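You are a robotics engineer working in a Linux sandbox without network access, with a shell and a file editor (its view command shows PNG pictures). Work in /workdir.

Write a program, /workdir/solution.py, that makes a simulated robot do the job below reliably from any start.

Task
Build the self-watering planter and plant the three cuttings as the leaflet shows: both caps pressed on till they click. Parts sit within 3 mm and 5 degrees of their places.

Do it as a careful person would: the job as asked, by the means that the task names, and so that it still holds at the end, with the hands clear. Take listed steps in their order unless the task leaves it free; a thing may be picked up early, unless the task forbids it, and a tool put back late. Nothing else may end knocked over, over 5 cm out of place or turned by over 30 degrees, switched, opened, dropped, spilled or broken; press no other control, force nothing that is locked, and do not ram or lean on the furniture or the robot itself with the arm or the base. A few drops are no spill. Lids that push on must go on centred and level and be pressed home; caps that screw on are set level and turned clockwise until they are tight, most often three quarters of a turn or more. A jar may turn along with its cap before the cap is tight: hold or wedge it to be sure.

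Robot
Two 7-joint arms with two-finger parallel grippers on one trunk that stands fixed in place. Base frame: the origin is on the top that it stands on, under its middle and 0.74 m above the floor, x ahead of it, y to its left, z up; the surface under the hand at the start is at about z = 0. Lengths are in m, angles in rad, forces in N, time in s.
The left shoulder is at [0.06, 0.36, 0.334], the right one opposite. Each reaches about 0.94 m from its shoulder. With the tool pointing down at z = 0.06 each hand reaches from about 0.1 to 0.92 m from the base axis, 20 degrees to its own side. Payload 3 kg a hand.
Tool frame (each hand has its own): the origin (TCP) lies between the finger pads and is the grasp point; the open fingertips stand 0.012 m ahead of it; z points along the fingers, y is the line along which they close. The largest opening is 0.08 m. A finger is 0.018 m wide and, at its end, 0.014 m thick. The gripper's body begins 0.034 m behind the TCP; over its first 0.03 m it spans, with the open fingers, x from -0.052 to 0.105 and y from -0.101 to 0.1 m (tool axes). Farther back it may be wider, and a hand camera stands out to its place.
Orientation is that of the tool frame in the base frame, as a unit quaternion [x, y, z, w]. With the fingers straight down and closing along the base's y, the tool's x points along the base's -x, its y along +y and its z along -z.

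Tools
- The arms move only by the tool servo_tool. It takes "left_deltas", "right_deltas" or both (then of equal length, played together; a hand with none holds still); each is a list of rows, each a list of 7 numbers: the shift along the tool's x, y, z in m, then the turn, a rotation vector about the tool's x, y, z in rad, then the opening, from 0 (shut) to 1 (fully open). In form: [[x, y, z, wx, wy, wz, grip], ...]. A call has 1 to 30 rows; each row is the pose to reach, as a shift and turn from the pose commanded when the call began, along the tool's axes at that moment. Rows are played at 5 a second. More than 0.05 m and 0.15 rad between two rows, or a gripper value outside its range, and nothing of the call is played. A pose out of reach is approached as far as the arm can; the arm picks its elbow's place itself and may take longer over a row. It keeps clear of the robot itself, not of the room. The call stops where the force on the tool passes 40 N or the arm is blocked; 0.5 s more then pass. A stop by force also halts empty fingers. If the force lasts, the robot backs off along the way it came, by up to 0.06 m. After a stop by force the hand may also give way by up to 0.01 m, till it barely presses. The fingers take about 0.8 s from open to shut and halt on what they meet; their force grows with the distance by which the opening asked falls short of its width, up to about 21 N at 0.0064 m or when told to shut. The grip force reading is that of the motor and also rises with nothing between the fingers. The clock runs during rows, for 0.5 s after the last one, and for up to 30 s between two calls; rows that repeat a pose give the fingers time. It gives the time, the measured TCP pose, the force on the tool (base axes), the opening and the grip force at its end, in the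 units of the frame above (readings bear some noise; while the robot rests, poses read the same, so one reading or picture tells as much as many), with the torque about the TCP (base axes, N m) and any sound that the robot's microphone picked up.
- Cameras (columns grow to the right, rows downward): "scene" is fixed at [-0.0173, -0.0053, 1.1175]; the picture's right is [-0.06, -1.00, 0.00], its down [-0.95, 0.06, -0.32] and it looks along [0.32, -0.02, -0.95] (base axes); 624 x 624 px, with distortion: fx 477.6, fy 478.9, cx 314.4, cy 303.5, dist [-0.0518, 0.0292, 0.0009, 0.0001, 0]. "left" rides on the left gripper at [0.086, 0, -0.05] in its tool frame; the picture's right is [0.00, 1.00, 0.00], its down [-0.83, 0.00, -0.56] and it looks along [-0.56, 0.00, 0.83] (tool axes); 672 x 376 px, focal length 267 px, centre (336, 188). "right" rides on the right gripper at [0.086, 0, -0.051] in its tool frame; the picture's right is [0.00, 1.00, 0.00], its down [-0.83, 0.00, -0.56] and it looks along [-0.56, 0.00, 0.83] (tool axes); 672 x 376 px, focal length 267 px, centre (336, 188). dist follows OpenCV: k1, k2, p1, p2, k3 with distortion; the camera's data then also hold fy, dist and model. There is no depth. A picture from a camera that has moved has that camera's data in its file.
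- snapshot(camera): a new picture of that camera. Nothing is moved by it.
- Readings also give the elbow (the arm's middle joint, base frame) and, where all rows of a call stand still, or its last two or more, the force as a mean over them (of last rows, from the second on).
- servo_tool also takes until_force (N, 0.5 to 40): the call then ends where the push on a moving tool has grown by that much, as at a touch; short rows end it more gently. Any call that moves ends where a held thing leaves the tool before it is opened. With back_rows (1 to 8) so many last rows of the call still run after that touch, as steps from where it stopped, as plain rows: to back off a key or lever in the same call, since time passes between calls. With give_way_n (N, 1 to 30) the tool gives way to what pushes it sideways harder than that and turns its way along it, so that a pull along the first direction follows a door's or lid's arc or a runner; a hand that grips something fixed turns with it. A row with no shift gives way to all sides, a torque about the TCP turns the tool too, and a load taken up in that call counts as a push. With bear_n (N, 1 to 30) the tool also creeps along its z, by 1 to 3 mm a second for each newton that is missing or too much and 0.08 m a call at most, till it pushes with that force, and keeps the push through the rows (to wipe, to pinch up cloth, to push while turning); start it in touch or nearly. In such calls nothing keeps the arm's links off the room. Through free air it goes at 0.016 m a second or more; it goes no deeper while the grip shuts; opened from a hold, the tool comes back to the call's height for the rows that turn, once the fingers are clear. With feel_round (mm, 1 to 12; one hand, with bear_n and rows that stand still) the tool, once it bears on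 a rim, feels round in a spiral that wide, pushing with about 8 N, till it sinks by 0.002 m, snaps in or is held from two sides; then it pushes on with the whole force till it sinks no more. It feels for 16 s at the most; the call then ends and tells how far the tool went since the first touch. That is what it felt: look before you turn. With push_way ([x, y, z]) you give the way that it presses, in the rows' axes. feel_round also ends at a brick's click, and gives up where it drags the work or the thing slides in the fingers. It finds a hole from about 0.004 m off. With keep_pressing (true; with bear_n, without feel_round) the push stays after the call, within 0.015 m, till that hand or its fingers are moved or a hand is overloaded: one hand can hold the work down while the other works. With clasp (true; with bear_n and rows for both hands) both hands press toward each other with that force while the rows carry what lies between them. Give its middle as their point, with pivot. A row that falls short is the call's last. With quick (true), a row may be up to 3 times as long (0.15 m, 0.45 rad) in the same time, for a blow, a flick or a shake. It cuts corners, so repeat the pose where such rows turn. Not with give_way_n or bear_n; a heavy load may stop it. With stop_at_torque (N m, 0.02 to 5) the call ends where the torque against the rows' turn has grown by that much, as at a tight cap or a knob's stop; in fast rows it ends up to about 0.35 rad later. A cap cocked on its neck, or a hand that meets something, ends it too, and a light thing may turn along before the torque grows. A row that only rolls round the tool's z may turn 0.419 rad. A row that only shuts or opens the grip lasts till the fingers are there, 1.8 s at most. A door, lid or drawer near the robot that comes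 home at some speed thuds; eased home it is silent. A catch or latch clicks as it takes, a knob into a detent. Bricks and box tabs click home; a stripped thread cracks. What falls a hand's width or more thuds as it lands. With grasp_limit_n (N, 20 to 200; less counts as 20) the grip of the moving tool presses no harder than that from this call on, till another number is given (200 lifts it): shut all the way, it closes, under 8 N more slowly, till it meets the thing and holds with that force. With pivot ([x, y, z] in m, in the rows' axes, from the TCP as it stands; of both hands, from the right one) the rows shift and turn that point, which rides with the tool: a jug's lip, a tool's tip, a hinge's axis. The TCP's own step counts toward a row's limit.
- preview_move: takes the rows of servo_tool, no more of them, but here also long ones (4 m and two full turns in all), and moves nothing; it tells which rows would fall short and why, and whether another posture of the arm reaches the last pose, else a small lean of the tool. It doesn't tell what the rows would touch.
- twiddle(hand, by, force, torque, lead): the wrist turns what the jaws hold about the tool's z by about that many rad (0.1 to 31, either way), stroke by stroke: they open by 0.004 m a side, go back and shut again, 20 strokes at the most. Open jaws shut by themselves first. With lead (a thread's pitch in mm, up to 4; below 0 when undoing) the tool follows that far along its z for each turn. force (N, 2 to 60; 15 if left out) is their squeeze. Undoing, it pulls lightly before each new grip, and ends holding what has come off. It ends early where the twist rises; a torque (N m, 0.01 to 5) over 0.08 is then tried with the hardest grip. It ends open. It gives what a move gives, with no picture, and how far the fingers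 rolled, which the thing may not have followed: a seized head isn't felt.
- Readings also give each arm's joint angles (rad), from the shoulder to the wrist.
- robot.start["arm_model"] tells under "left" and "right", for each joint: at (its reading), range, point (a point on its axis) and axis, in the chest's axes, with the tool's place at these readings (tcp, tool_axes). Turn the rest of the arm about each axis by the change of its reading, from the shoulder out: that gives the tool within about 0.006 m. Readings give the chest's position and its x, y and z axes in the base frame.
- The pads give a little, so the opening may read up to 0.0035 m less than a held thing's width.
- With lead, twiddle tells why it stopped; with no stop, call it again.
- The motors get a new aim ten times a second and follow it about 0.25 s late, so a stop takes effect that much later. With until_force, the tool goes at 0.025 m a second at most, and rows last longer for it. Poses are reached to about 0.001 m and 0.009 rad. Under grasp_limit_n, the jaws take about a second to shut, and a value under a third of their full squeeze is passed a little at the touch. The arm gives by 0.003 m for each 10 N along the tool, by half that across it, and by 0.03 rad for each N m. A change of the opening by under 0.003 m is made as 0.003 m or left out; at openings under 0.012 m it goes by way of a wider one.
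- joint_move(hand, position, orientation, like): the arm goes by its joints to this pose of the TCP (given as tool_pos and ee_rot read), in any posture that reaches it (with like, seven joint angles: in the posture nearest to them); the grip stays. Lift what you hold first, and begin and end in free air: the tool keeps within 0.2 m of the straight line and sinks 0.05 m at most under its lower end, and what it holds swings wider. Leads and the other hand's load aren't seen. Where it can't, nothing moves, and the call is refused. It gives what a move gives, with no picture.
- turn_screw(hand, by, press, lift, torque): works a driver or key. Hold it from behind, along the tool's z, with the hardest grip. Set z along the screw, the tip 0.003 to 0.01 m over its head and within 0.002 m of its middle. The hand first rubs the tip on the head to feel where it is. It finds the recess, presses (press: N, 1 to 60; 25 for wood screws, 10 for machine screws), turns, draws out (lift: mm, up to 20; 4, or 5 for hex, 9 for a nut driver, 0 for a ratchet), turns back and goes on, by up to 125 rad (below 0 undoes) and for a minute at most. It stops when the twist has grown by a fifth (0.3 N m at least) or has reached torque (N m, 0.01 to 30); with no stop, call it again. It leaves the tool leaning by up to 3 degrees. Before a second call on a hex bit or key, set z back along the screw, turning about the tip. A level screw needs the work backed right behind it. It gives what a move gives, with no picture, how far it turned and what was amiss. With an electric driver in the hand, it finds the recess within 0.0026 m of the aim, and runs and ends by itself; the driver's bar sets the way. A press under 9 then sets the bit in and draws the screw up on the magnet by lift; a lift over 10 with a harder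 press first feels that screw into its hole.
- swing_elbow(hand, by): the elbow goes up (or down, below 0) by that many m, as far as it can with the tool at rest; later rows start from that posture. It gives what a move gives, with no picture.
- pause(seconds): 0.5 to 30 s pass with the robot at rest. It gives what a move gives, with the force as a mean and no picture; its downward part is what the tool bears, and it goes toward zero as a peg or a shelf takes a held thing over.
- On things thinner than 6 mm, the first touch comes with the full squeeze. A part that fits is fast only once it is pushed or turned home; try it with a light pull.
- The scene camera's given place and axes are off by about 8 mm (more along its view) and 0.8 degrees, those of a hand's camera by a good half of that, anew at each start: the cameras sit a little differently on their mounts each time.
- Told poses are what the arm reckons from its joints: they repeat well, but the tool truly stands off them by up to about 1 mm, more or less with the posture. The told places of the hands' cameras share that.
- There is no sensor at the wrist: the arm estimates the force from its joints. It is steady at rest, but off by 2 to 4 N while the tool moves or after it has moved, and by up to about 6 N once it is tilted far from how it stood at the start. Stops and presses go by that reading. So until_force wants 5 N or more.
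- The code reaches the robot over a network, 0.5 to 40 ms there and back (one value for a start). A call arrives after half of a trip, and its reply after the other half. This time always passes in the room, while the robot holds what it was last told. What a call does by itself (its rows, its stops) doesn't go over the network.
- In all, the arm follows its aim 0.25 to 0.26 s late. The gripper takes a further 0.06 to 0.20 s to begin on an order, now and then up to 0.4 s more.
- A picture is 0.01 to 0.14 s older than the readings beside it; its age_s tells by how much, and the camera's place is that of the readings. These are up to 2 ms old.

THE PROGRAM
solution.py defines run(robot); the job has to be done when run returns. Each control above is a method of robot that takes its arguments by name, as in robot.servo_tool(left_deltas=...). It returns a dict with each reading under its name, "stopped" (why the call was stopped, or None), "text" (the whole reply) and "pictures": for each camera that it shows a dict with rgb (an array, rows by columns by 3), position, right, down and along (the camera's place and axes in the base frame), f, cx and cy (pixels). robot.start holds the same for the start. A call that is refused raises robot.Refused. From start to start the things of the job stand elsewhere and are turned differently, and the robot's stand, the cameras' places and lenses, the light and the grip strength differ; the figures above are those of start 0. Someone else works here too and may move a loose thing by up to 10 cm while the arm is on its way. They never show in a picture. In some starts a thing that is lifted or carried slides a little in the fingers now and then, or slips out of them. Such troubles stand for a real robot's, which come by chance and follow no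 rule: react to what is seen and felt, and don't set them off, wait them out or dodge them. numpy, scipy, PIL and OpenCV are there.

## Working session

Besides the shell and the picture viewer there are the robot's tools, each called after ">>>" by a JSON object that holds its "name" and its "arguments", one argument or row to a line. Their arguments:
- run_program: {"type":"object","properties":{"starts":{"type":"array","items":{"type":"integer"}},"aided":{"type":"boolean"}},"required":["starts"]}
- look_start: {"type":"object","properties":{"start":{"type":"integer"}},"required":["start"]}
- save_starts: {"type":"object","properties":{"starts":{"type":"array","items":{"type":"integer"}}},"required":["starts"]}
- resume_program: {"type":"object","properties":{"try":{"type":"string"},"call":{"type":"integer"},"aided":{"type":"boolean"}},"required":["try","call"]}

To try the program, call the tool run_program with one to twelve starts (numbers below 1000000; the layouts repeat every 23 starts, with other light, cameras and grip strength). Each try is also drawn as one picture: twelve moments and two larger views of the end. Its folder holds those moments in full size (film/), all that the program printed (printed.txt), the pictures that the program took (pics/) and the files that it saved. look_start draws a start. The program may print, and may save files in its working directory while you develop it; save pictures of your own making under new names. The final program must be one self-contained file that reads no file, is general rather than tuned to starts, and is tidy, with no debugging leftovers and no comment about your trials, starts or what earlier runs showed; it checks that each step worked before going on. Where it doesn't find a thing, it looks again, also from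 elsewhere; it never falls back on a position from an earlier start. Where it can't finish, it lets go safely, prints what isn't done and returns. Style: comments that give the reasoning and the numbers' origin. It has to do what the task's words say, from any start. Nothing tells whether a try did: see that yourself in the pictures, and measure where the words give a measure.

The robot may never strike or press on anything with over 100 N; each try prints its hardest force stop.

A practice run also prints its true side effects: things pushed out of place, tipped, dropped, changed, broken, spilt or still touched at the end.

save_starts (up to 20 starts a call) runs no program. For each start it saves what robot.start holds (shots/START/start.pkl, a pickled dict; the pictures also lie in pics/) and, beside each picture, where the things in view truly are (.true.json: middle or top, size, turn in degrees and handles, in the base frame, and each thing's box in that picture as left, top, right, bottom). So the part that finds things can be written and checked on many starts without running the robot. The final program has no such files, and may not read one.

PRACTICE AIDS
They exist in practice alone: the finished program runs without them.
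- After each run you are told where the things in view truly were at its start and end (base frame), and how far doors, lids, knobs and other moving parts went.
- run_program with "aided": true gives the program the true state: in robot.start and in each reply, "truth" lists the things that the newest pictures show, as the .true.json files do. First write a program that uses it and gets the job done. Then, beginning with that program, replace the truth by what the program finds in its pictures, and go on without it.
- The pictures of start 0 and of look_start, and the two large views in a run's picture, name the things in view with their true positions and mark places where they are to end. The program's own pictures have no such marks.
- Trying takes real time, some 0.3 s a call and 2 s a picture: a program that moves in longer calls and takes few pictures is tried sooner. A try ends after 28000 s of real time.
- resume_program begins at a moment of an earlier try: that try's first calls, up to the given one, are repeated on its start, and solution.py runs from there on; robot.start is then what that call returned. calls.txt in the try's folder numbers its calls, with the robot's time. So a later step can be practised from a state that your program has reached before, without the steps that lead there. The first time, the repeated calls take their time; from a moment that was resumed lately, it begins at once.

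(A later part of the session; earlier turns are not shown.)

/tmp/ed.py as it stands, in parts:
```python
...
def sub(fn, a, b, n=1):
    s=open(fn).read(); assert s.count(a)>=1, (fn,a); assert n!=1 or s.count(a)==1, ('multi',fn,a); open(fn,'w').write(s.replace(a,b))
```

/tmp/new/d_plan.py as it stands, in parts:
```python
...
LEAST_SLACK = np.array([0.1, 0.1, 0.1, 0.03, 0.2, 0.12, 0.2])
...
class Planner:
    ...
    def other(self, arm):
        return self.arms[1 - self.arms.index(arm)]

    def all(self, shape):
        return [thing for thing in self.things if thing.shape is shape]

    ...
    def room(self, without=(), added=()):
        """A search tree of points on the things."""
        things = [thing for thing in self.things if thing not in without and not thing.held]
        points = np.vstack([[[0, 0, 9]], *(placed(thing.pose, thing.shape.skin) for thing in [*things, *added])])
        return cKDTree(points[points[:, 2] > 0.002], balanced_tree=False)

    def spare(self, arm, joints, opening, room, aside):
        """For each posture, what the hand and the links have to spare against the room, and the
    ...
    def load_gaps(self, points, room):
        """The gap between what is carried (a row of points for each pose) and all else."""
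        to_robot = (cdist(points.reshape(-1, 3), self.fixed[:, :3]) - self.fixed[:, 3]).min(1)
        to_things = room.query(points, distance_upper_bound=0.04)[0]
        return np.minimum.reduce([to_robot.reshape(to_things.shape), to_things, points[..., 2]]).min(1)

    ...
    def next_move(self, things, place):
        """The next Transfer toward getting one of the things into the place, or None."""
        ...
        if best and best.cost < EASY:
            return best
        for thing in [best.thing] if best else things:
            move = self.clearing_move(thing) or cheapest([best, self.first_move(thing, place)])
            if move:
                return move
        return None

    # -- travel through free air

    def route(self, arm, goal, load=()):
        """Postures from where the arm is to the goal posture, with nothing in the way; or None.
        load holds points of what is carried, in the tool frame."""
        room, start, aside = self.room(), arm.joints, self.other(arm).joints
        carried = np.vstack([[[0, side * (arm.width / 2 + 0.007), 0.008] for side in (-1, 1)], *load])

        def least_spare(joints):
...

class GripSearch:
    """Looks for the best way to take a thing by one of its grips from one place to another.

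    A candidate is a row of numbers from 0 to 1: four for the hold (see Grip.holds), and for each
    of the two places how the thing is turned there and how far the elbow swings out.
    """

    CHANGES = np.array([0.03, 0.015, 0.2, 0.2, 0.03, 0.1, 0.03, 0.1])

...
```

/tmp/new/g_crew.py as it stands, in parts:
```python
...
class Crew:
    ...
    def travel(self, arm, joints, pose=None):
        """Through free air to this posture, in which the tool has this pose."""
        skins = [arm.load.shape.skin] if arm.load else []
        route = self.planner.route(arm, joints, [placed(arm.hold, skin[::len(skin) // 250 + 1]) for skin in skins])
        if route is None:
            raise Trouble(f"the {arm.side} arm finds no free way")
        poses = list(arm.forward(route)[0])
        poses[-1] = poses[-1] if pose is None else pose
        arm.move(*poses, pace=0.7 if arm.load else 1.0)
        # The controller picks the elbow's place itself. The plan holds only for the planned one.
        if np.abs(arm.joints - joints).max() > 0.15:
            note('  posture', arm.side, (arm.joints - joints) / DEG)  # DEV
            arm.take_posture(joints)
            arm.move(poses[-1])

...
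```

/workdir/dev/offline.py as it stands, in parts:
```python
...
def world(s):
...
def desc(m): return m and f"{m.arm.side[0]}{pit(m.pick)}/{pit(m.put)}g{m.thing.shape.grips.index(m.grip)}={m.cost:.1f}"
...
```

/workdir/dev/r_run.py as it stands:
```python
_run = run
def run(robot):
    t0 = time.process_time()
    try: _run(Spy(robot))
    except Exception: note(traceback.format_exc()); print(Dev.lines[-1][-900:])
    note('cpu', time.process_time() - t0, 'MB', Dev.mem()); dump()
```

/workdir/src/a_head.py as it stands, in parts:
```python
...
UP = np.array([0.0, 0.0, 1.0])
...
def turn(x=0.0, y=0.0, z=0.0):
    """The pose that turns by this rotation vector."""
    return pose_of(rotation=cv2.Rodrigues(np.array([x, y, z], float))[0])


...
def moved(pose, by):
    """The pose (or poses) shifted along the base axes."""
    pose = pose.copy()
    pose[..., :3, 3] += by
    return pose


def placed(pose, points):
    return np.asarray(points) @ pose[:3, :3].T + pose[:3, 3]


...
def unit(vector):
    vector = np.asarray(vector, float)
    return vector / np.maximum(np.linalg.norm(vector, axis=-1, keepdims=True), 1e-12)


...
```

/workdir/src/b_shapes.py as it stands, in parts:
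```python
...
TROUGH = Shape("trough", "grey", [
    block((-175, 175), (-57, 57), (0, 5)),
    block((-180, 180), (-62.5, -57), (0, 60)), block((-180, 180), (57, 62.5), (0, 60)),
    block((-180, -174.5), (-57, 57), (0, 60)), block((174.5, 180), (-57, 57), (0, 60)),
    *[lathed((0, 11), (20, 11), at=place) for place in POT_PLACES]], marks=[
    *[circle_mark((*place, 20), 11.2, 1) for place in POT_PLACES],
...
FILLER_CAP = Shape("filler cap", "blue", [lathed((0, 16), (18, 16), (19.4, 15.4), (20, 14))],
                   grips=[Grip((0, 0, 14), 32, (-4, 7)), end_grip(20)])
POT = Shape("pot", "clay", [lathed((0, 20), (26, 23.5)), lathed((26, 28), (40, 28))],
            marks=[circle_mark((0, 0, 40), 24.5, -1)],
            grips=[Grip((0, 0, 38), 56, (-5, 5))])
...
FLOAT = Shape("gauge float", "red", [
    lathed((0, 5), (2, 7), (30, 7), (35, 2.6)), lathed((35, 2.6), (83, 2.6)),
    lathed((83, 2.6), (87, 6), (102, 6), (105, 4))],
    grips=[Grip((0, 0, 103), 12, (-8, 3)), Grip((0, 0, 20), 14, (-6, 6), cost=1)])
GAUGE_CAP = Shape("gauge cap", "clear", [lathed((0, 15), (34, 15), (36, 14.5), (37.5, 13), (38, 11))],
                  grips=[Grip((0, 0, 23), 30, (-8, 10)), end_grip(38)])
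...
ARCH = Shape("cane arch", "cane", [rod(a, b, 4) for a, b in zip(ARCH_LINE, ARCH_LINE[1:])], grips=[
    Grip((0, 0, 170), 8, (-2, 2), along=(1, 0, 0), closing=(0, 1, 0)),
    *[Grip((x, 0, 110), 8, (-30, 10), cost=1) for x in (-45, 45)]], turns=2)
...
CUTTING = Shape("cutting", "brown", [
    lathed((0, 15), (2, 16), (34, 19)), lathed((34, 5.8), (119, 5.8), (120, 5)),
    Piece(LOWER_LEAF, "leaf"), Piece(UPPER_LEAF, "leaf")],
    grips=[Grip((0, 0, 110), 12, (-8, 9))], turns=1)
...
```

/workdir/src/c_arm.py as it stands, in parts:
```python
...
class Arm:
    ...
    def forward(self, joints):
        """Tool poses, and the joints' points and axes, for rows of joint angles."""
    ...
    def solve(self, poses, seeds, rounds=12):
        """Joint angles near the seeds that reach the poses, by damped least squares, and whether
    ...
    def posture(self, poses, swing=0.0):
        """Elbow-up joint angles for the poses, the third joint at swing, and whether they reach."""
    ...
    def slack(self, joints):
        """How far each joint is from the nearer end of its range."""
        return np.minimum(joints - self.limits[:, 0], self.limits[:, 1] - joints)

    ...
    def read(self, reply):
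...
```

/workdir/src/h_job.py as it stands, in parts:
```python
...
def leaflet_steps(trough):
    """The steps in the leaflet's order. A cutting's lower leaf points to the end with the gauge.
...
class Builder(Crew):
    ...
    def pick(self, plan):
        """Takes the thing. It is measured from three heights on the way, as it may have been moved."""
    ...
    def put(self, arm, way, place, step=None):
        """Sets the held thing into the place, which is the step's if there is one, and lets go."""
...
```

```bash
cd /workdir && cat src/a_head.py src/b_shapes.py
```

```text
"""Builds the self-watering planter of the leaflet with two arms and their hand cameras.

The hands first photograph the whole table, calibrate their cameras on the trough and find
every part. Then the parts go in one by one, in the leaflet's order. Each is measured again from
close by, gripped, measured in the fingers, fed into its place with a force stop, and looked at
once it is released. A part that lies on its side, or that cannot be taken the way it has to go
in, is first stood on a free spot of the table.

Lengths are in m and angles in rad, except where a number is multiplied by MM or DEG. A pose is a
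4 x 4 matrix. The parts' measures were taken from pictures of the parts.
"""
import re
from contextlib import suppress
from functools import cached_property, lru_cache

import cv2
import numpy as np
from scipy.ndimage import gaussian_filter1d, map_coordinates
from scipy.spatial import ConvexHull, cKDTree
from scipy.spatial.distance import cdist
from scipy.spatial.transform import Rotation

MM = 0.001
DEG = np.pi / 180
UP = np.array([0.0, 0.0, 1.0])


class Trouble(Exception):
    """A step did not go as planned. The caller looks again and tries anew."""


class NoWay(Trouble):
    """An arm finds no free way to where it should go. It has not moved."""


class DeadEnd(Trouble):
    """Trying anew would not help."""


class Slip(Trouble):
    """The held thing has left this arm's fingers."""

    def __init__(self, arm):
        super().__init__(f"a part slipped out of the {arm.side} hand")
        self.arm = arm


# ----------------------------------------------------------------------------- poses

def pose_of(position=(0, 0, 0), rotation=None):
    pose = np.eye(4)
    pose[:3, 3] = position
    if rotation is not None:
        pose[:3, :3] = rotation
    return pose


def turn(x=0.0, y=0.0, z=0.0):
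    """The pose that turns by this rotation vector."""
    return pose_of(rotation=cv2.Rodrigues(np.array([x, y, z], float))[0])


def turns_about(axis, angles):
    """The poses that turn by these angles about x (0), y (1) or z (2)."""
    poses = np.tile(np.eye(4), (len(angles), 1, 1))
    i, j = (axis + 1) % 3, (axis + 2) % 3
    poses[:, i, i] = poses[:, j, j] = np.cos(angles)
    poses[:, j, i], poses[:, i, j] = np.sin(angles), -np.sin(angles)
    return poses


def moved(pose, by):
    """The pose (or poses) shifted along the base axes."""
    pose = pose.copy()
    pose[..., :3, 3] += by
    return pose


def placed(pose, points):
    return np.asarray(points) @ pose[:3, :3].T + pose[:3, 3]


def inverse(pose):
    back = np.zeros_like(pose)
    back[..., :3, :3] = pose[..., :3, :3].swapaxes(-1, -2)
    back[..., :3, 3:] = -back[..., :3, :3] @ pose[..., :3, 3:]
    back[..., 3, 3] = 1
    return back


def rotation_vector(rotation):
    return Rotation.from_matrix(rotation).as_rotvec()


def unit(vector):
    vector = np.asarray(vector, float)
    return vector / np.maximum(np.linalg.norm(vector, axis=-1, keepdims=True), 1e-12)


def yaw_of(pose):
    return np.arctan2(pose[1, 0], pose[0, 0])


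def tilt_of(pose):
    return np.arccos(np.clip(pose[2, 2], -1, 1))


def wrapped(angle):
    return (angle + np.pi) % (2 * np.pi) - np.pi


def levelled(pose):
    """The upright pose on the table under this one."""
    return pose_of(pose[:3, 3] * [1, 1, 0]) @ turn(z=yaw_of(pose))


def gap_between(a, b):
    """How far apart two poses are, and by what angle."""
    return np.linalg.norm(a[:3, 3] - b[:3, 3]), np.linalg.norm(rotation_vector(a[:3, :3].T @ b[:3, :3]))


def between(a, b, share):
    """The pose that lies this share of the way from a to b."""
    twist = rotation_vector(a[:3, :3].T @ b[:3, :3])
    return moved(a @ turn(*(twist * share)), (b[:3, 3] - a[:3, 3]) * share)


def tool_pose(position, yaw=0.0, pitch=0.0):
    """Fingers down, the camera toward -x; then pitched about the line along which the fingers
    close (above 0 the camera rises over the TCP), and turned about the vertical."""
    return pose_of(position) @ turn(z=yaw) @ turn(y=pitch + np.pi)


# ----------------------------------------------------------------------------- the things' shapes

def ring(radius, middle, count=40):
    angles = np.arange(count) * 2 * np.pi / count
    return np.c_[radius * np.cos(angles), radius * np.sin(angles), np.zeros(count)] + middle


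class Piece:
    """A convex piece of a thing, given by its corners in mm."""

    def __init__(self, corners, colour=None):
        self.corners = np.asarray(corners, float) * MM
        self.colour = colour
        self.middle = self.corners.mean(0)
        self.extent = np.linalg.norm(self.corners - self.middle, axis=1).max()
        hull = ConvexHull(self.corners)
        self.faces = np.unique(hull.equations.round(5), axis=0)
        # Points over the surface, about 6 mm apart, for keeping clear of it.
        skin = []
        for triangle in self.corners[hull.simplices]:
            count = int(np.linalg.norm(triangle - triangle[[1, 2, 0]], axis=1).max() / 0.005) + 1
            i, j = np.triu_indices(count + 1)
            skin.append(np.c_[i, j - i, count - j] / count @ triangle)
        skin = np.vstack([self.corners, *skin])
        self.skin = skin[np.unique((skin / 0.006).round(), axis=0, return_index=True)[1]]

    def heights(self, points):
        """How far the points lie over each face."""
        return points @ self.faces[:, :3].T + self.faces[:, 3]

    def span(self, start, ends):
        """Where the lines from start (0) through ends (1) enter and leave the piece. A line
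        that misses it leaves before it enters."""
        rates = (ends - start) @ self.faces[:, :3].T
        meets = -self.heights(start) / np.where(np.abs(rates) < 1e-12, 1e-12, rates)
        return (np.where(rates < 0, meets, -np.inf).max(1),
                np.where(rates >= 0, meets, np.inf).min(1))


def lathed(*profile, at=(0, 0), colour=None):
    """A round piece from its (height, radius) pairs."""
    return Piece(np.vstack([ring(radius, [*at, height]) for height, radius in profile]), colour)


def block(xs, ys, zs):
    return Piece([[x, y, z] for x in xs for y in ys for z in zs])


def rod(start, end, radius):
    way = unit(np.subtract(end, start))
    across = np.array([[way[2], 0, -way[0]], [0, 1, 0], way])     # rods lie in the x-z plane
    section = ring(radius, [0, 0, 0], 20) @ across
    return Piece(np.vstack([section + start, section + end]))


def circle_mark(middle, radius, brighter):
    """A sharp round edge on a level face: its points, outward directions, and on which side it
    is brighter (1 inside, -1 outside, 0 unknown)."""
    count = int(np.clip(3 * radius, 20, 48))
    return ring(radius, middle, count) * MM, ring(1, [0, 0, 0], count), np.full(count, brighter)


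def line_mark(start, end, outward, count):
    return np.linspace(start, end, count) * MM, np.tile(outward, (count, 1)), np.ones(count)


class Grip:
    """A place to hold a thing by: a rod of this width through a point (mm). The pads' middles may
    lie up to leeway (mm, back and forth) along the rod from there. They close across the rod from
    any side or, where it is flat, along closing. On their way they may have to pass a wider spot.
    Second-best grips have a cost."""

    def __init__(self, point, width, leeway, along=UP, closing=None, passing=0, cost=0.0):
        self.point, self.width, self.leeway = np.array(point) * MM, width * MM, np.array(leeway) * MM
        self.openings = max(width, passing) * MM + np.array([0.014, 0.009])     # to take, to let go
        self.flat, self.cost = closing is not None, cost
        across = closing if self.flat else (0, 1, 0)
        self.frame = pose_of(self.point, np.array([np.cross(across, along), across, along]).T)

    def holds(self, side, lean, along, across):
        """The thing's poses in the tool frame, and their costs, for numbers from 0 to 1: from
        which side the pads close, how the fingers lean about that line, and how far off the best
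        spot the pads lie. They are 18 mm square, with their middles 2 mm ahead of the TCP."""
        side = 2 * np.pi * (np.floor(2 * side) / 2 if self.flat else side)
        lean, along, across = 2 * np.pi * lean, 2 * along - 1, 2 * across - 1
        brink = 0.007 * (np.abs(np.cos(lean)) + np.abs(np.sin(lean)))       # 2 mm inside their edge
        shifts = np.c_[brink * across, 0 * across, np.abs(along) * self.leeway[(along > 0).astype(int)]]
        pads = turns_about(2, side) @ moved(turns_about(1, lean), shifts)
        off = 0.6 * along ** 2 + across ** 2
        return inverse(self.frame @ pads @ pose_of([0, 0, -0.002])), self.cost + 0.7 * off + 0.6 * off ** 2


def end_grip(length):
    """A short round thing that lies can be taken by its two ends."""
    return Grip((0, 0, length / 2), length, (-4, 4), along=(1, 0, 0), closing=UP, cost=1)


class Shape:
    """A kind of thing. Its frame has z up and its origin under its middle as it stands.

    grips lists the best first. turns counts the ways that it may be turned about z in its place;
    0 for any way. A thing that is not outlined is measured by its marks alone. solid picks the
    points (mm) of its surface by which it is looked for.
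    """

    def __init__(self, name, colour, pieces, marks=(), grips=(), turns=0, outlined=True, solid=None):
        self.name, self.colour, self.pieces = name, colour, pieces
        self.marks = [np.concatenate(column) for column in zip(*marks)]
        self.grips, self.turns = grips, turns
        self.body = [piece for piece in pieces if piece.colour != "leaf"]
        self.outlined = pieces if outlined else []
        self.corners = np.vstack([piece.corners for piece in self.body])
        self.skin = np.vstack([piece.skin for piece in pieces])
        self.height = self.corners[:, 2].max()
        self.radius = np.linalg.norm(self.corners[:, :2], axis=1).max()
        self.middle = np.array([0, 0, self.height / 2])
        # A part stands safely on the table if it is at least a sixth as wide as it is tall.
        self.stands = bool(grips) and np.ptp(self.corners[:, :2], axis=0).min() > self.height / 6
        self.extent = np.linalg.norm(self.skin - self.middle, axis=1).max()
        self.large = self.extent > 0.15
        # Probes lie a little inside it, where pictures from any side show its colour. The halo
        # lies a little outside, where they should not.
        skin = np.vstack([piece.skin for piece in self.body])
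        outward = np.vstack([piece.faces[piece.heights(piece.skin).argmax(1), :3] for piece in self.body])
        some = np.random.default_rng(0).permutation(np.flatnonzero(solid(skin / MM) if solid else skin[:, 2] > -1))
        count = int(np.clip(2000 * self.extent, 60, 200))
        self.probes = (skin - 0.0015 * outward)[some[:count]]
        if self.large:      # from above, all pictures show its colour over it and under it too
            some = some[np.abs(outward[some, 2]) < 0.9]
        halo, hull = (skin + 0.006 * outward)[some[:8 * count]], ConvexHull(self.corners).equations
        self.halo = halo[(halo @ hull[:, :3].T + hull[:, 3]).max(1) > 0.004][:count]


PICK_LIFT = 0.045       # straight up out of the board's deepest hole (25 mm), with room to spare


class Thing:
    def __init__(self, shape, pose):
        self.shape, self.pose = shape, pose
        self.held = False
        self.fitted = False     # sits in its place in the planter
        self.lift = PICK_LIFT   # how far straight up it has to be lifted from where it is
        self.lost = False       # it is not where its pose says
        self.sure = True        # its pose is, or was till it was lost, good enough to plan a grip
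        self.set_here = False   # the robot itself has set it where it is
        self.clicked = False    # a cap that was heard to snap on
        self.presses = 0        # how often a cap was pressed in vain since it was set on

    @property
    def middle(self):
        return placed(self.pose, self.shape.middle)

    @property
    def bottom(self):
        return placed(self.pose, self.shape.corners)[:, 2].min()

    @property
    def standing(self):
        return bool(tilt_of(self.pose) < 0.3)

    def set_down(self, spot, upright):
        """Its pose when set down on the spot, by the least turn: upright, or else on its side."""
        tilt = tilt_of(self.pose)
        wanted = 0 if upright else tilt if abs(tilt - np.pi / 2) < 0.3 else np.pi / 2
        hinge = unit(np.cross(UP, self.pose[:3, 2]) + [1e-6, 0, 0])
        pose = turn(*hinge * (wanted - tilt)) @ moved(self.pose, -self.middle)
        return moved(pose, spot - placed(pose, self.shape.corners)[:, 2].min() * UP)


# Places in the frame of the trough or the deck (mm): x runs toward the end with the gauge.
POT_PLACES = [(-115, -8), (-25, -8), (65, -8)]
GAUGE_PLACE = (140, -28)
FILLER_PLACE = (140, 28)
ARCH_PLACES = [(-105, 46), (35, 46)]
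ARCH_SOCKETS = [(x + leg, y) for x, y in ARCH_PLACES for leg in (-45, 45)]

TROUGH = Shape("trough", "grey", [
    block((-175, 175), (-57, 57), (0, 5)),
    block((-180, 180), (-62.5, -57), (0, 60)), block((-180, 180), (57, 62.5), (0, 60)),
    block((-180, -174.5), (-57, 57), (0, 60)), block((174.5, 180), (-57, 57), (0, 60)),
    *[lathed((0, 11), (20, 11), at=place) for place in POT_PLACES]], marks=[
    *[circle_mark((*place, 20), 11.2, 1) for place in POT_PLACES],
    *[circle_mark((*place, 20), 6.4, -1) for place in POT_PLACES],
    circle_mark((*GAUGE_PLACE, 18), 17.2, 1), circle_mark((*GAUGE_PLACE, 18), 11.6, -1)], outlined=False)

DECK_TOP = 12       # over the lower edge of the lip that drops into the trough
DECK = Shape("deck", "white", [
    block((-180, 180), (-62.5, 62.5), (8, DECK_TOP)), block((-173, 173), (-56, 56), (0, 8)),
    block((16, 24), (-33, 17), (DECK_TOP, 36)),
    lathed((DECK_TOP, 10.5), (25, 10.5), at=FILLER_PLACE),
    *[lathed((DECK_TOP, 8), (32, 8), at=place) for place in ARCH_SOCKETS]], marks=[
    *[line_mark((-176, side * 62.5, DECK_TOP), (176, side * 62.5, DECK_TOP), (0, side, 0), 60)
      for side in (-1, 1)],
    *[line_mark((side * 180, -59, DECK_TOP), (side * 180, 59, DECK_TOP), (side, 0, 0), 24)
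      for side in (-1, 1)],
    *[circle_mark((*place, DECK_TOP), 24, -1) for place in POT_PLACES],
    circle_mark((*GAUGE_PLACE, DECK_TOP), 11.5, -1), circle_mark((*FILLER_PLACE, 25), 6.5, -1),
    *[circle_mark((*place, 32), 4.3, -1) for place in ARCH_SOCKETS]],
    grips=[Grip((20, -3, 27), 8, (-2, 6), closing=(1, 0, 0))], turns=1, outlined=False,
    solid=lambda points: cdist(points[:, :2], [*POT_PLACES, GAUGE_PLACE]).min(1) > 27)

WICK = Shape("wick", "cream", [lathed((0, 5), (1, 6), (35, 6), (36, 5))],
             marks=[circle_mark((0, 0, 36), 5.2, 0)],
             grips=[Grip((0, 0, 29), 12, (-11, 10)), end_grip(36)])
FILLER_CAP = Shape("filler cap", "blue", [lathed((0, 16), (18, 16), (19.4, 15.4), (20, 14))],
                   grips=[Grip((0, 0, 14), 32, (-4, 7)), end_grip(20)])
POT = Shape("pot", "clay", [lathed((0, 20), (26, 23.5)), lathed((26, 28), (40, 28))],
            marks=[circle_mark((0, 0, 40), 24.5, -1)],
            grips=[Grip((0, 0, 38), 56, (-5, 5))])
# The tube is held just under its collar, where the pads lie on it over their whole height.
TUBE = Shape("gauge tube", "green", [lathed((0, 10), (1, 11), (95, 11)), lathed((82, 14), (86, 14))],
             marks=[circle_mark((0, 0, 95), 8, -1)],
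             grips=[Grip((0, 0, 70), 22, (-20, 1), passing=28), Grip((0, 0, 86), 28, (-2, 3), cost=0.7)])
FLOAT = Shape("gauge float", "red", [
    lathed((0, 5), (2, 7), (30, 7), (35, 2.6)), lathed((35, 2.6), (83, 2.6)),
    lathed((83, 2.6), (87, 6), (102, 6), (105, 4))],
    grips=[Grip((0, 0, 103), 12, (-8, 3)), Grip((0, 0, 20), 14, (-6, 6), cost=1)])
GAUGE_CAP = Shape("gauge cap", "clear", [lathed((0, 15), (34, 15), (36, 14.5), (37.5, 13), (38, 11))],
                  grips=[Grip((0, 0, 23), 30, (-8, 10)), end_grip(38)])
ARCH_LINE = [(-45, 0, 0), *[(-45 * np.cos(a), 0, 126 + 45 * np.sin(a))
                            for a in np.linspace(0, np.pi, 11)], (45, 0, 0)]
ARCH = Shape("cane arch", "cane", [rod(a, b, 4) for a, b in zip(ARCH_LINE, ARCH_LINE[1:])], grips=[
    Grip((0, 0, 170), 8, (-2, 2), along=(1, 0, 0), closing=(0, 1, 0)),
    *[Grip((x, 0, 110), 8, (-30, 10), cost=1) for x in (-45, 45)]], turns=2)
# Points round the edge of each leaf, from its stalk, and two on its midrib.
LOWER_LEAF = [
    (7.3, 2.9, 46.7), (7.9, -5.5, 47.4), (11.1, -11.1, 52.7), (16.4, -11.2, 57.9),
    (20.7, -9.8, 62.4), (25.4, -6.4, 65.4), (31.3, -1.7, 68.7), (37.9, 4.1, 72.1),
    (31.4, 9, 68.7), (24.2, 14.5, 64.9), (20.6, 16.3, 61.9), (15, 18, 56.9),
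    (10.7, 17.3, 52.6), (8.3, 12.3, 48), (17.4, 3.4, 55.1), (26.7, 3.6, 62.6)]
UPPER_LEAF = [
    (-6.2, -5.2, 60.9), (-9.2, 5.5, 63), (-11.9, 9.1, 67.9), (-15.5, 8.7, 73.7),
    (-20.7, 5.5, 78.3), (-24.5, 0.9, 82), (-29.4, -5.2, 85.3), (-34.7, -12.1, 88.1),
    (-28.6, -15.1, 84.3), (-21.7, -18.4, 79.8), (-17.5, -19.4, 77.1), (-11.8, -20.8, 70.9),
    (-6.7, -18, 65.3), (-5.3, -14.2, 61.8), (-16, -6.9, 70.4), (-25, -8.9, 78.3)]
CUTTING = Shape("cutting", "brown", [
    lathed((0, 15), (2, 16), (34, 19)), lathed((34, 5.8), (119, 5.8), (120, 5)),
    Piece(LOWER_LEAF, "leaf"), Piece(UPPER_LEAF, "leaf")],
    grips=[Grip((0, 0, 110), 12, (-8, 9))], turns=1)

# The board has recesses, 15 mm deep, for wicks, float, tube and cuttings, and four sockets.
BOARD_TOP = 20
RECESSES = [(-90, -95, 6.5), (-45, -95, 6.5), (0, -95, 6.5), (45, -95, 7.5), (95, -95, 11.5),
            (-85, -10, 17.7), (0, -10, 17.7), (85, -10, 17.7)]
BOARD = Shape("parts board", "wood", [
    block((-125, 125), (-115, 115), (0, BOARD_TOP)),
    *[lathed((BOARD_TOP, 7.5), (30, 7.5), at=(x, 85)) for x in (-107.5, -17.5, 17.5, 107.5)]],
    marks=[circle_mark((x, y, BOARD_TOP), radius, -1) for x, y, radius in RECESSES])
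LEAFLET = Shape("leaflet", "print", [Piece([[x, y, z] for x in (-210, 210) for y, z in (
    (-96, 0), (96, 0), (54, 265), (60, 262))])], solid=lambda points: (points[:, 1] < 40) & (points[:, 2] < 5))
```

```bash
cd /workdir && cp -r src bak/src_0540 && cat dev/ed.py && cat > /tmp/e1.py <<'EOF'
from ed import sub
import re
fn='/workdir/src/d_plan.py'
s=open(fn).read()
a=s.index("    # -- travel through free air")
b=s.index("class GripSearch:")
new='''
class RouteSearch:
    """Looks for a way through free air for an arm, from where it is to the goal posture."""

    def __init__(self, planner, arm, goal):
        self.planner, self.arm, self.goal, self.random = planner, arm, goal, planner.random
        self.room, self.aside = planner.room(), planner.other(arm).joints
        self.carried = np.array([[0, side * (arm.width / 2 + 0.007), 0.008] for side in (-1, 1)])    # the fingertips
        if arm.load:
            skin = arm.load.shape.skin
            self.carried = np.vstack([self.carried, placed(arm.hold, skin[::len(skin) // 250 + 1])])
        self.end_spares, self.ends = self.spares(np.array([arm.joints, goal]))

    def spares(self, joints):
        """What each kind of gap has to spare in each posture, and where the TCP is. The robot knows
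        itself far better than the room: there a quarter of the spare will do."""
        poses = self.arm.forward(joints)[0]
        points = self.carried @ poses[:, :3, :3].swapaxes(1, 2) + poses[:, None, :3, 3]
        return np.c_[self.planner.spare(self.arm, joints, self.arm.width, self.room, self.aside) * [1, 1, 4],
                     self.planner.load_gaps(points, self.room) - 0.004], poses[:, :3, 3]

    def is_free(self, a, b):
        """Whether the straight line of the joints between two postures is free. Near the way's ends
        it may have as little to spare as they have; further on, it needs 20 mm."""
        found, points = self.spares(np.linspace(a, b, int(np.abs(b - a).max() / 0.04) + 2))
        wanted = self.end_spares - 0.002 + (cdist(points, self.ends) - 0.04).clip(0)[..., None] * 0.15
        return (found >= wanted.min(1).clip(max=0.02)).all()

    def branch(self, joints, daring):
        """A posture in free sight of this one, or None. Its tool is drawn toward the height and the
        reach where the arm is at ease, and changed at random."""
        pose = self.arm.forward(joints)[0][0]
        outward = (pose[:3, 3] - self.arm.base) * [1, 1, 0]
        easing = unit(outward) * np.clip(np.linalg.norm(outward), 0.36, 0.6) - outward
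        stray = self.random.normal(size=7) * daring
        rise = self.random.uniform(0.02, 0.2) * np.sign(0.5 - pose[2, 3])
        shift = rise * UP + self.random.uniform() * easing + 0.06 * stray[:3]
        found, reached = self.arm.solve(moved(pose @ turn(*0.2 * stray[3:6]), shift),
                                        joints + np.eye(7)[2] * 0.2 * stray[6], rounds=15)
        usable = reached[0] and (self.arm.slack(found) > LEAST_SLACK / 2).all()
        return found[0] if usable and self.is_free(joints, found[0]) else None

    def first_path(self):
        """A tree of free lines grows from each end till the two see each other."""
        trees = [[[self.arm.joints]], [[self.goal]]]
        for attempt in range(600):
            grown, facing = trees[attempt % 2], trees[1 - attempt % 2]
            path = grown[self.random.integers(len(grown))]
            if attempt:
                path = [*path, self.branch(path[-1], min(attempt / 30, 1))]
                if path[-1] is None:
                    continue
                grown.append(path)
            for rest in [facing[0], *facing[1:][-3:]]:
                if self.is_free(path[-1], rest[-1]):
                    return (path + rest[::-1])[::1 - 2 * (attempt % 2)]
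        return None

    def burden(self, path):
        """The tool's way along the path, counted the more the higher it is."""
        points = self.arm.forward(np.vstack([np.linspace(a, b, 8) for a, b in zip(path, path[1:])]))[0][:, :3, 3]
        return np.linalg.norm(np.diff(points, axis=0), axis=1) @ (0.1 + points[1:, 2])

    def best(self):
        """The postures to go through, or None. A load is carried by as short and low a way as may
        be, for what falls from high up bounces far: the path's corners are cut at random."""
        path = self.first_path()
        for _ in range(60 if path and self.arm.load else 0):
            if len(path) < 3:
                break
            k = self.random.integers(1, len(path) - 1)
            before, corner, after = path[k - 1:k + 2]
            shortcut = before + self.random.uniform() * (after - before) + 0.1 * self.random.normal(size=7)
            for cut in ([before, after], [before, corner + self.random.uniform() * (shortcut - corner), after]):
                if (self.burden(cut) < self.burden([before, corner, after]) - 0.001
                        and (len(cut) < 3 or (self.arm.slack(cut[1]) > LEAST_SLACK / 2).all())
                        and all(map(self.is_free, cut, cut[1:]))):
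                    path[k - 1:k + 2] = cut
                    break
        return path and path[1:]


'''
s=s[:a].rstrip('\n')+'\n\n'+new+s[b:]
open(fn,'w').write(s)
sub('/workdir/src/g_crew.py','''        skins = [arm.load.shape.skin] if arm.load else []
        route = self.planner.route(arm, joints, [placed(arm.hold, skin[::len(skin) // 250 + 1]) for skin in skins])
''','''        route = RouteSearch(self.planner, arm, joints).best()
''')
EOF
./py /tmp/e1.py; ./build dev/r_run.py; cat dev/layouts.py | head -20; cat py; cat dev/rv.py
```

```text
import re
def sub(fn, a, b, n=1):
    s=open(fn).read(); assert s.count(a)>=1, (fn,a); assert n!=1 or s.count(a)==1, ('multi',fn,a); open(fn,'w').write(s.replace(a,b))
2393 solution.py
# merged truth per layout
from rv import *
sys.path.insert(0,'/workdir');import tab
RUN={s:((10,1) if s==1 else (12,s) if s==9 or s>12 else (11,s)) for s in range(23)}
def recs(s):
    T=list(pickle.load(open(rundir(RUN[s])+'/dev.pkl','rb'))['truth'])
    for k in (s,s+23,s+46):
        if os.path.exists(f'/workdir/shots/{k}'):
            for t in tab.things(k):
                if t['name'] in NAMES and not any(o['name']==t['name'] and np.linalg.norm(np.subtract(o['centre'],t['centre']))<.012 for o in T): T.append(t)
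    return T
if __name__=='__main__':
    from collections import Counter
    want={'planter deck':1,'wick':3,'inner pot':3,'pothos cutting':3,'gauge tube':1,'gauge float':1,'cane arch':2,'filler cap':1,'gauge cap':1,'leaflet':1,'planter trough':1,'parts board':1}
    for s in range(23):
        T=recs(s);c=Counter(t['name'] for t in T)
        print(s,len(T),{k:c[k]-v for k,v in want.items() if c[k]!=v},[(t['name'],t['tilt']) for t in T if t['tilt']>2 and t['name']!='gauge cap'])
#!/bin/bash
PYTHONPATH=$PYTHONPATH:/workdir/dev exec python3 "$@"
# load the views of a run
from load import *
from mont import *
from oldviews import draw,ortho
exec(open('/workdir/dev/truth.py').read())
SH={s.name:s for s in NAMES.values()}
class FA:
    def __init__(s,side): s.side=side;s.gains=np.ones(3,np.float32);s.camera_error=np.eye(4);s.width=.08;s.pose=np.eye(4);s.hold=np.eye(4);s.mount=pose_of([.0863,.0003,-.0506],np.array([[0,1,0],[-.8261,0,-.5635],[-.5635,0,.8261]]).T)
def rundir(r): return glob.glob(f"/workdir/runs/{int(r):03d}_*" if isinstance(r,int) else f"/workdir/runs/{r[0]:03d}_start{r[1]}")[0]
def run_views(r,tags=None,err=False):
    D=rundir(r);d=pickle.load(open(D+'/dev.pkl','rb'));A={s:FA(s) for s in('left','right')};V=[]
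    F=sorted((f for f in glob.glob(D+'/pics/*.png') if not os.path.basename(f).startswith('000') and 'scene' not in f),key=lambda f:int(os.path.basename(f).split('_')[0]))[-len(d['views']):]
    for e,f in zip(d['views'],F):
        if tags and not any(t in e['tag'] for t in tags): continue
        a=A[e['side']];a.width=e['width'];a.hold=e['hold'];a.mount=e.get('mount',a.mount)
        if err: a.camera_error=e['err']
        if 'gains' in e: a.gains=e['gains']
        pic=dict(e['pic'],rgb=cv2.imread(f)[...,::-1].copy())
        v=View(a,pic,e['balls'],e['held'] and Thing(SH[e['held']],np.eye(4)));v.e=e;v.tag=e['tag'];v.n=e['n'];V.append(v)
        v.things=[]
        for n,p,f,h in e['things']: t=Thing(SH[n],p);t.fitted=f;t.held=h;v.things.append(t)
    return V,A,[thing_of(t) for t in d['truth']]
```

```bash
cd /workdir && export OMP_NUM_THREADS=1 && cat > /tmp/t1.py <<'EOF'
from offline import *
for s in (10,2,7,14):
    P=world(s);tr=P.all(TROUGH)[0];steps=leaflet_steps(tr)
    for st in steps:
        if st.shape not in (GAUGE_CAP,FLOAT,FILLER_CAP,ARCH,CUTTING,POT): continue
        if st is not [x for x in steps if x.shape is st.shape][0]: continue
        for a in P.arms:a.joints=P.rest(a);a.load=None
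        m=P.next_move(P.all(st.shape),st.place)
        if not m: print(s,st.shape.name,None);continue
        arm=m.arm;P.other(arm).joints=m.aside;arm.joints=m.pick.gate_joints;arm.load=m.thing;arm.hold=m.hold;arm.width=m.grip.width;m.thing.held=True
        R=RouteSearch(P,arm,m.put.gate_joints);t0=time.time();p=R.first_path();t1=time.time()
        if not p: print(s,st.shape.name,'noway');m.thing.held=False;continue
        R.first_path=lambda p=p:list(p)
        q=[arm.joints]+R.best();t2=time.time()
        def top(p): return arm.forward(np.vstack([np.linspace(a,b,8) for a,b in zip(p,p[1:])]))[0][:,2,3].max()
        print(s,st.shape.name,desc(m),len(p),f'{R.burden(p):.3f} top {top(p):.2f} {t1-t0:.1f}s ->',len(q),f'{R.burden(q):.3f} top {top(q):.2f} {t2-t1:.1f}s',flush=True)
        m.thing.held=False
EOF
./py /tmp/t1.py
```

```text
10 filler cap l14/14g0=0.1 2 0.192 top 0.16 0.0s -> 2 0.192 top 0.16 0.0s
10 pot r-18/-18g0=1.4 6 0.105 top 0.28 0.1s -> 3 0.034 top 0.17 0.3s
10 gauge float l2/2g0=0.1 2 0.095 top 0.27 0.0s -> 2 0.095 top 0.27 0.0s
10 gauge cap l-13/79g0=1.4 4 0.270 top 0.26 0.4s -> 4 0.161 top 0.17 1.8s
10 cane arch l39/39g0=0.4 2 0.133 top 0.31 0.0s -> 2 0.133 top 0.31 0.0s
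10 cutting r4/4g0=0.0 2 0.087 top 0.26 0.0s -> 2 0.087 top 0.26 0.0s
2 filler cap l7/7g0=0.0 2 0.157 top 0.16 0.0s -> 2 0.157 top 0.16 0.0s
2 pot l37/37g0=0.4 2 0.036 top 0.16 0.0s -> 2 0.036 top 0.16 0.0s
2 gauge float l8/8g0=0.0 2 0.095 top 0.27 0.0s -> 2 0.095 top 0.27 0.0s
2 gauge cap l-25/65g0=1.1 2 0.155 top 0.18 0.0s -> 2 0.155 top 0.18 0.0s
2 cane arch l41/41g0=0.4 2 0.138 top 0.31 0.0s -> 2 0.138 top 0.31 0.0s
2 cutting r50/50g0=0.6 2 0.064 top 0.24 0.0s -> 2 0.064 top 0.24 0.0s
7 filler cap r9/9g0=0.3 2 0.055 top 0.16 0.0s -> 2 0.055 top 0.16 0.0s
7 pot l27/27g0=0.2 2 0.052 top 0.16 0.0s -> 2 0.052 top 0.16 0.0s
7 gauge float l-3/-3g0=0.1 2 0.092 top 0.27 0.0s -> 2 0.092 top 0.27 0.0s
7 gauge cap l41/-49g0=1.3 2 0.136 top 0.19 0.1s -> 2 0.136 top 0.19 0.0s
7 cane arch r4/4g0=0.0 2 0.168 top 0.32 0.0s -> 2 0.168 top 0.32 0.0s
7 cutting l25/25g0=0.3 2 0.123 top 0.26 0.0s -> 2 0.123 top 0.26 0.0s
14 filler cap l7/7g0=0.0 2 0.190 top 0.16 0.0s -> 2 0.190 top 0.16 0.0s
14 pot l28/28g0=0.3 2 0.040 top 0.17 0.0s -> 2 0.040 top 0.17 0.0s
14 gauge float l5/5g0=0.1 2 0.088 top 0.27 0.0s -> 2 0.088 top 0.27 0.0s
14 gauge cap l44/-47g0=1.4 2 0.155 top 0.19 0.0s -> 2 0.155 top 0.19 0.0s
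14 cane arch r4/4g0=0.0 3 0.267 top 0.42 0.0s -> 3 0.160 top 0.32 1.0s
14 cutting r3/3g0=0.0 2 0.108 top 0.26 0.0s -> 2 0.108 top 0.26 0.0s
```

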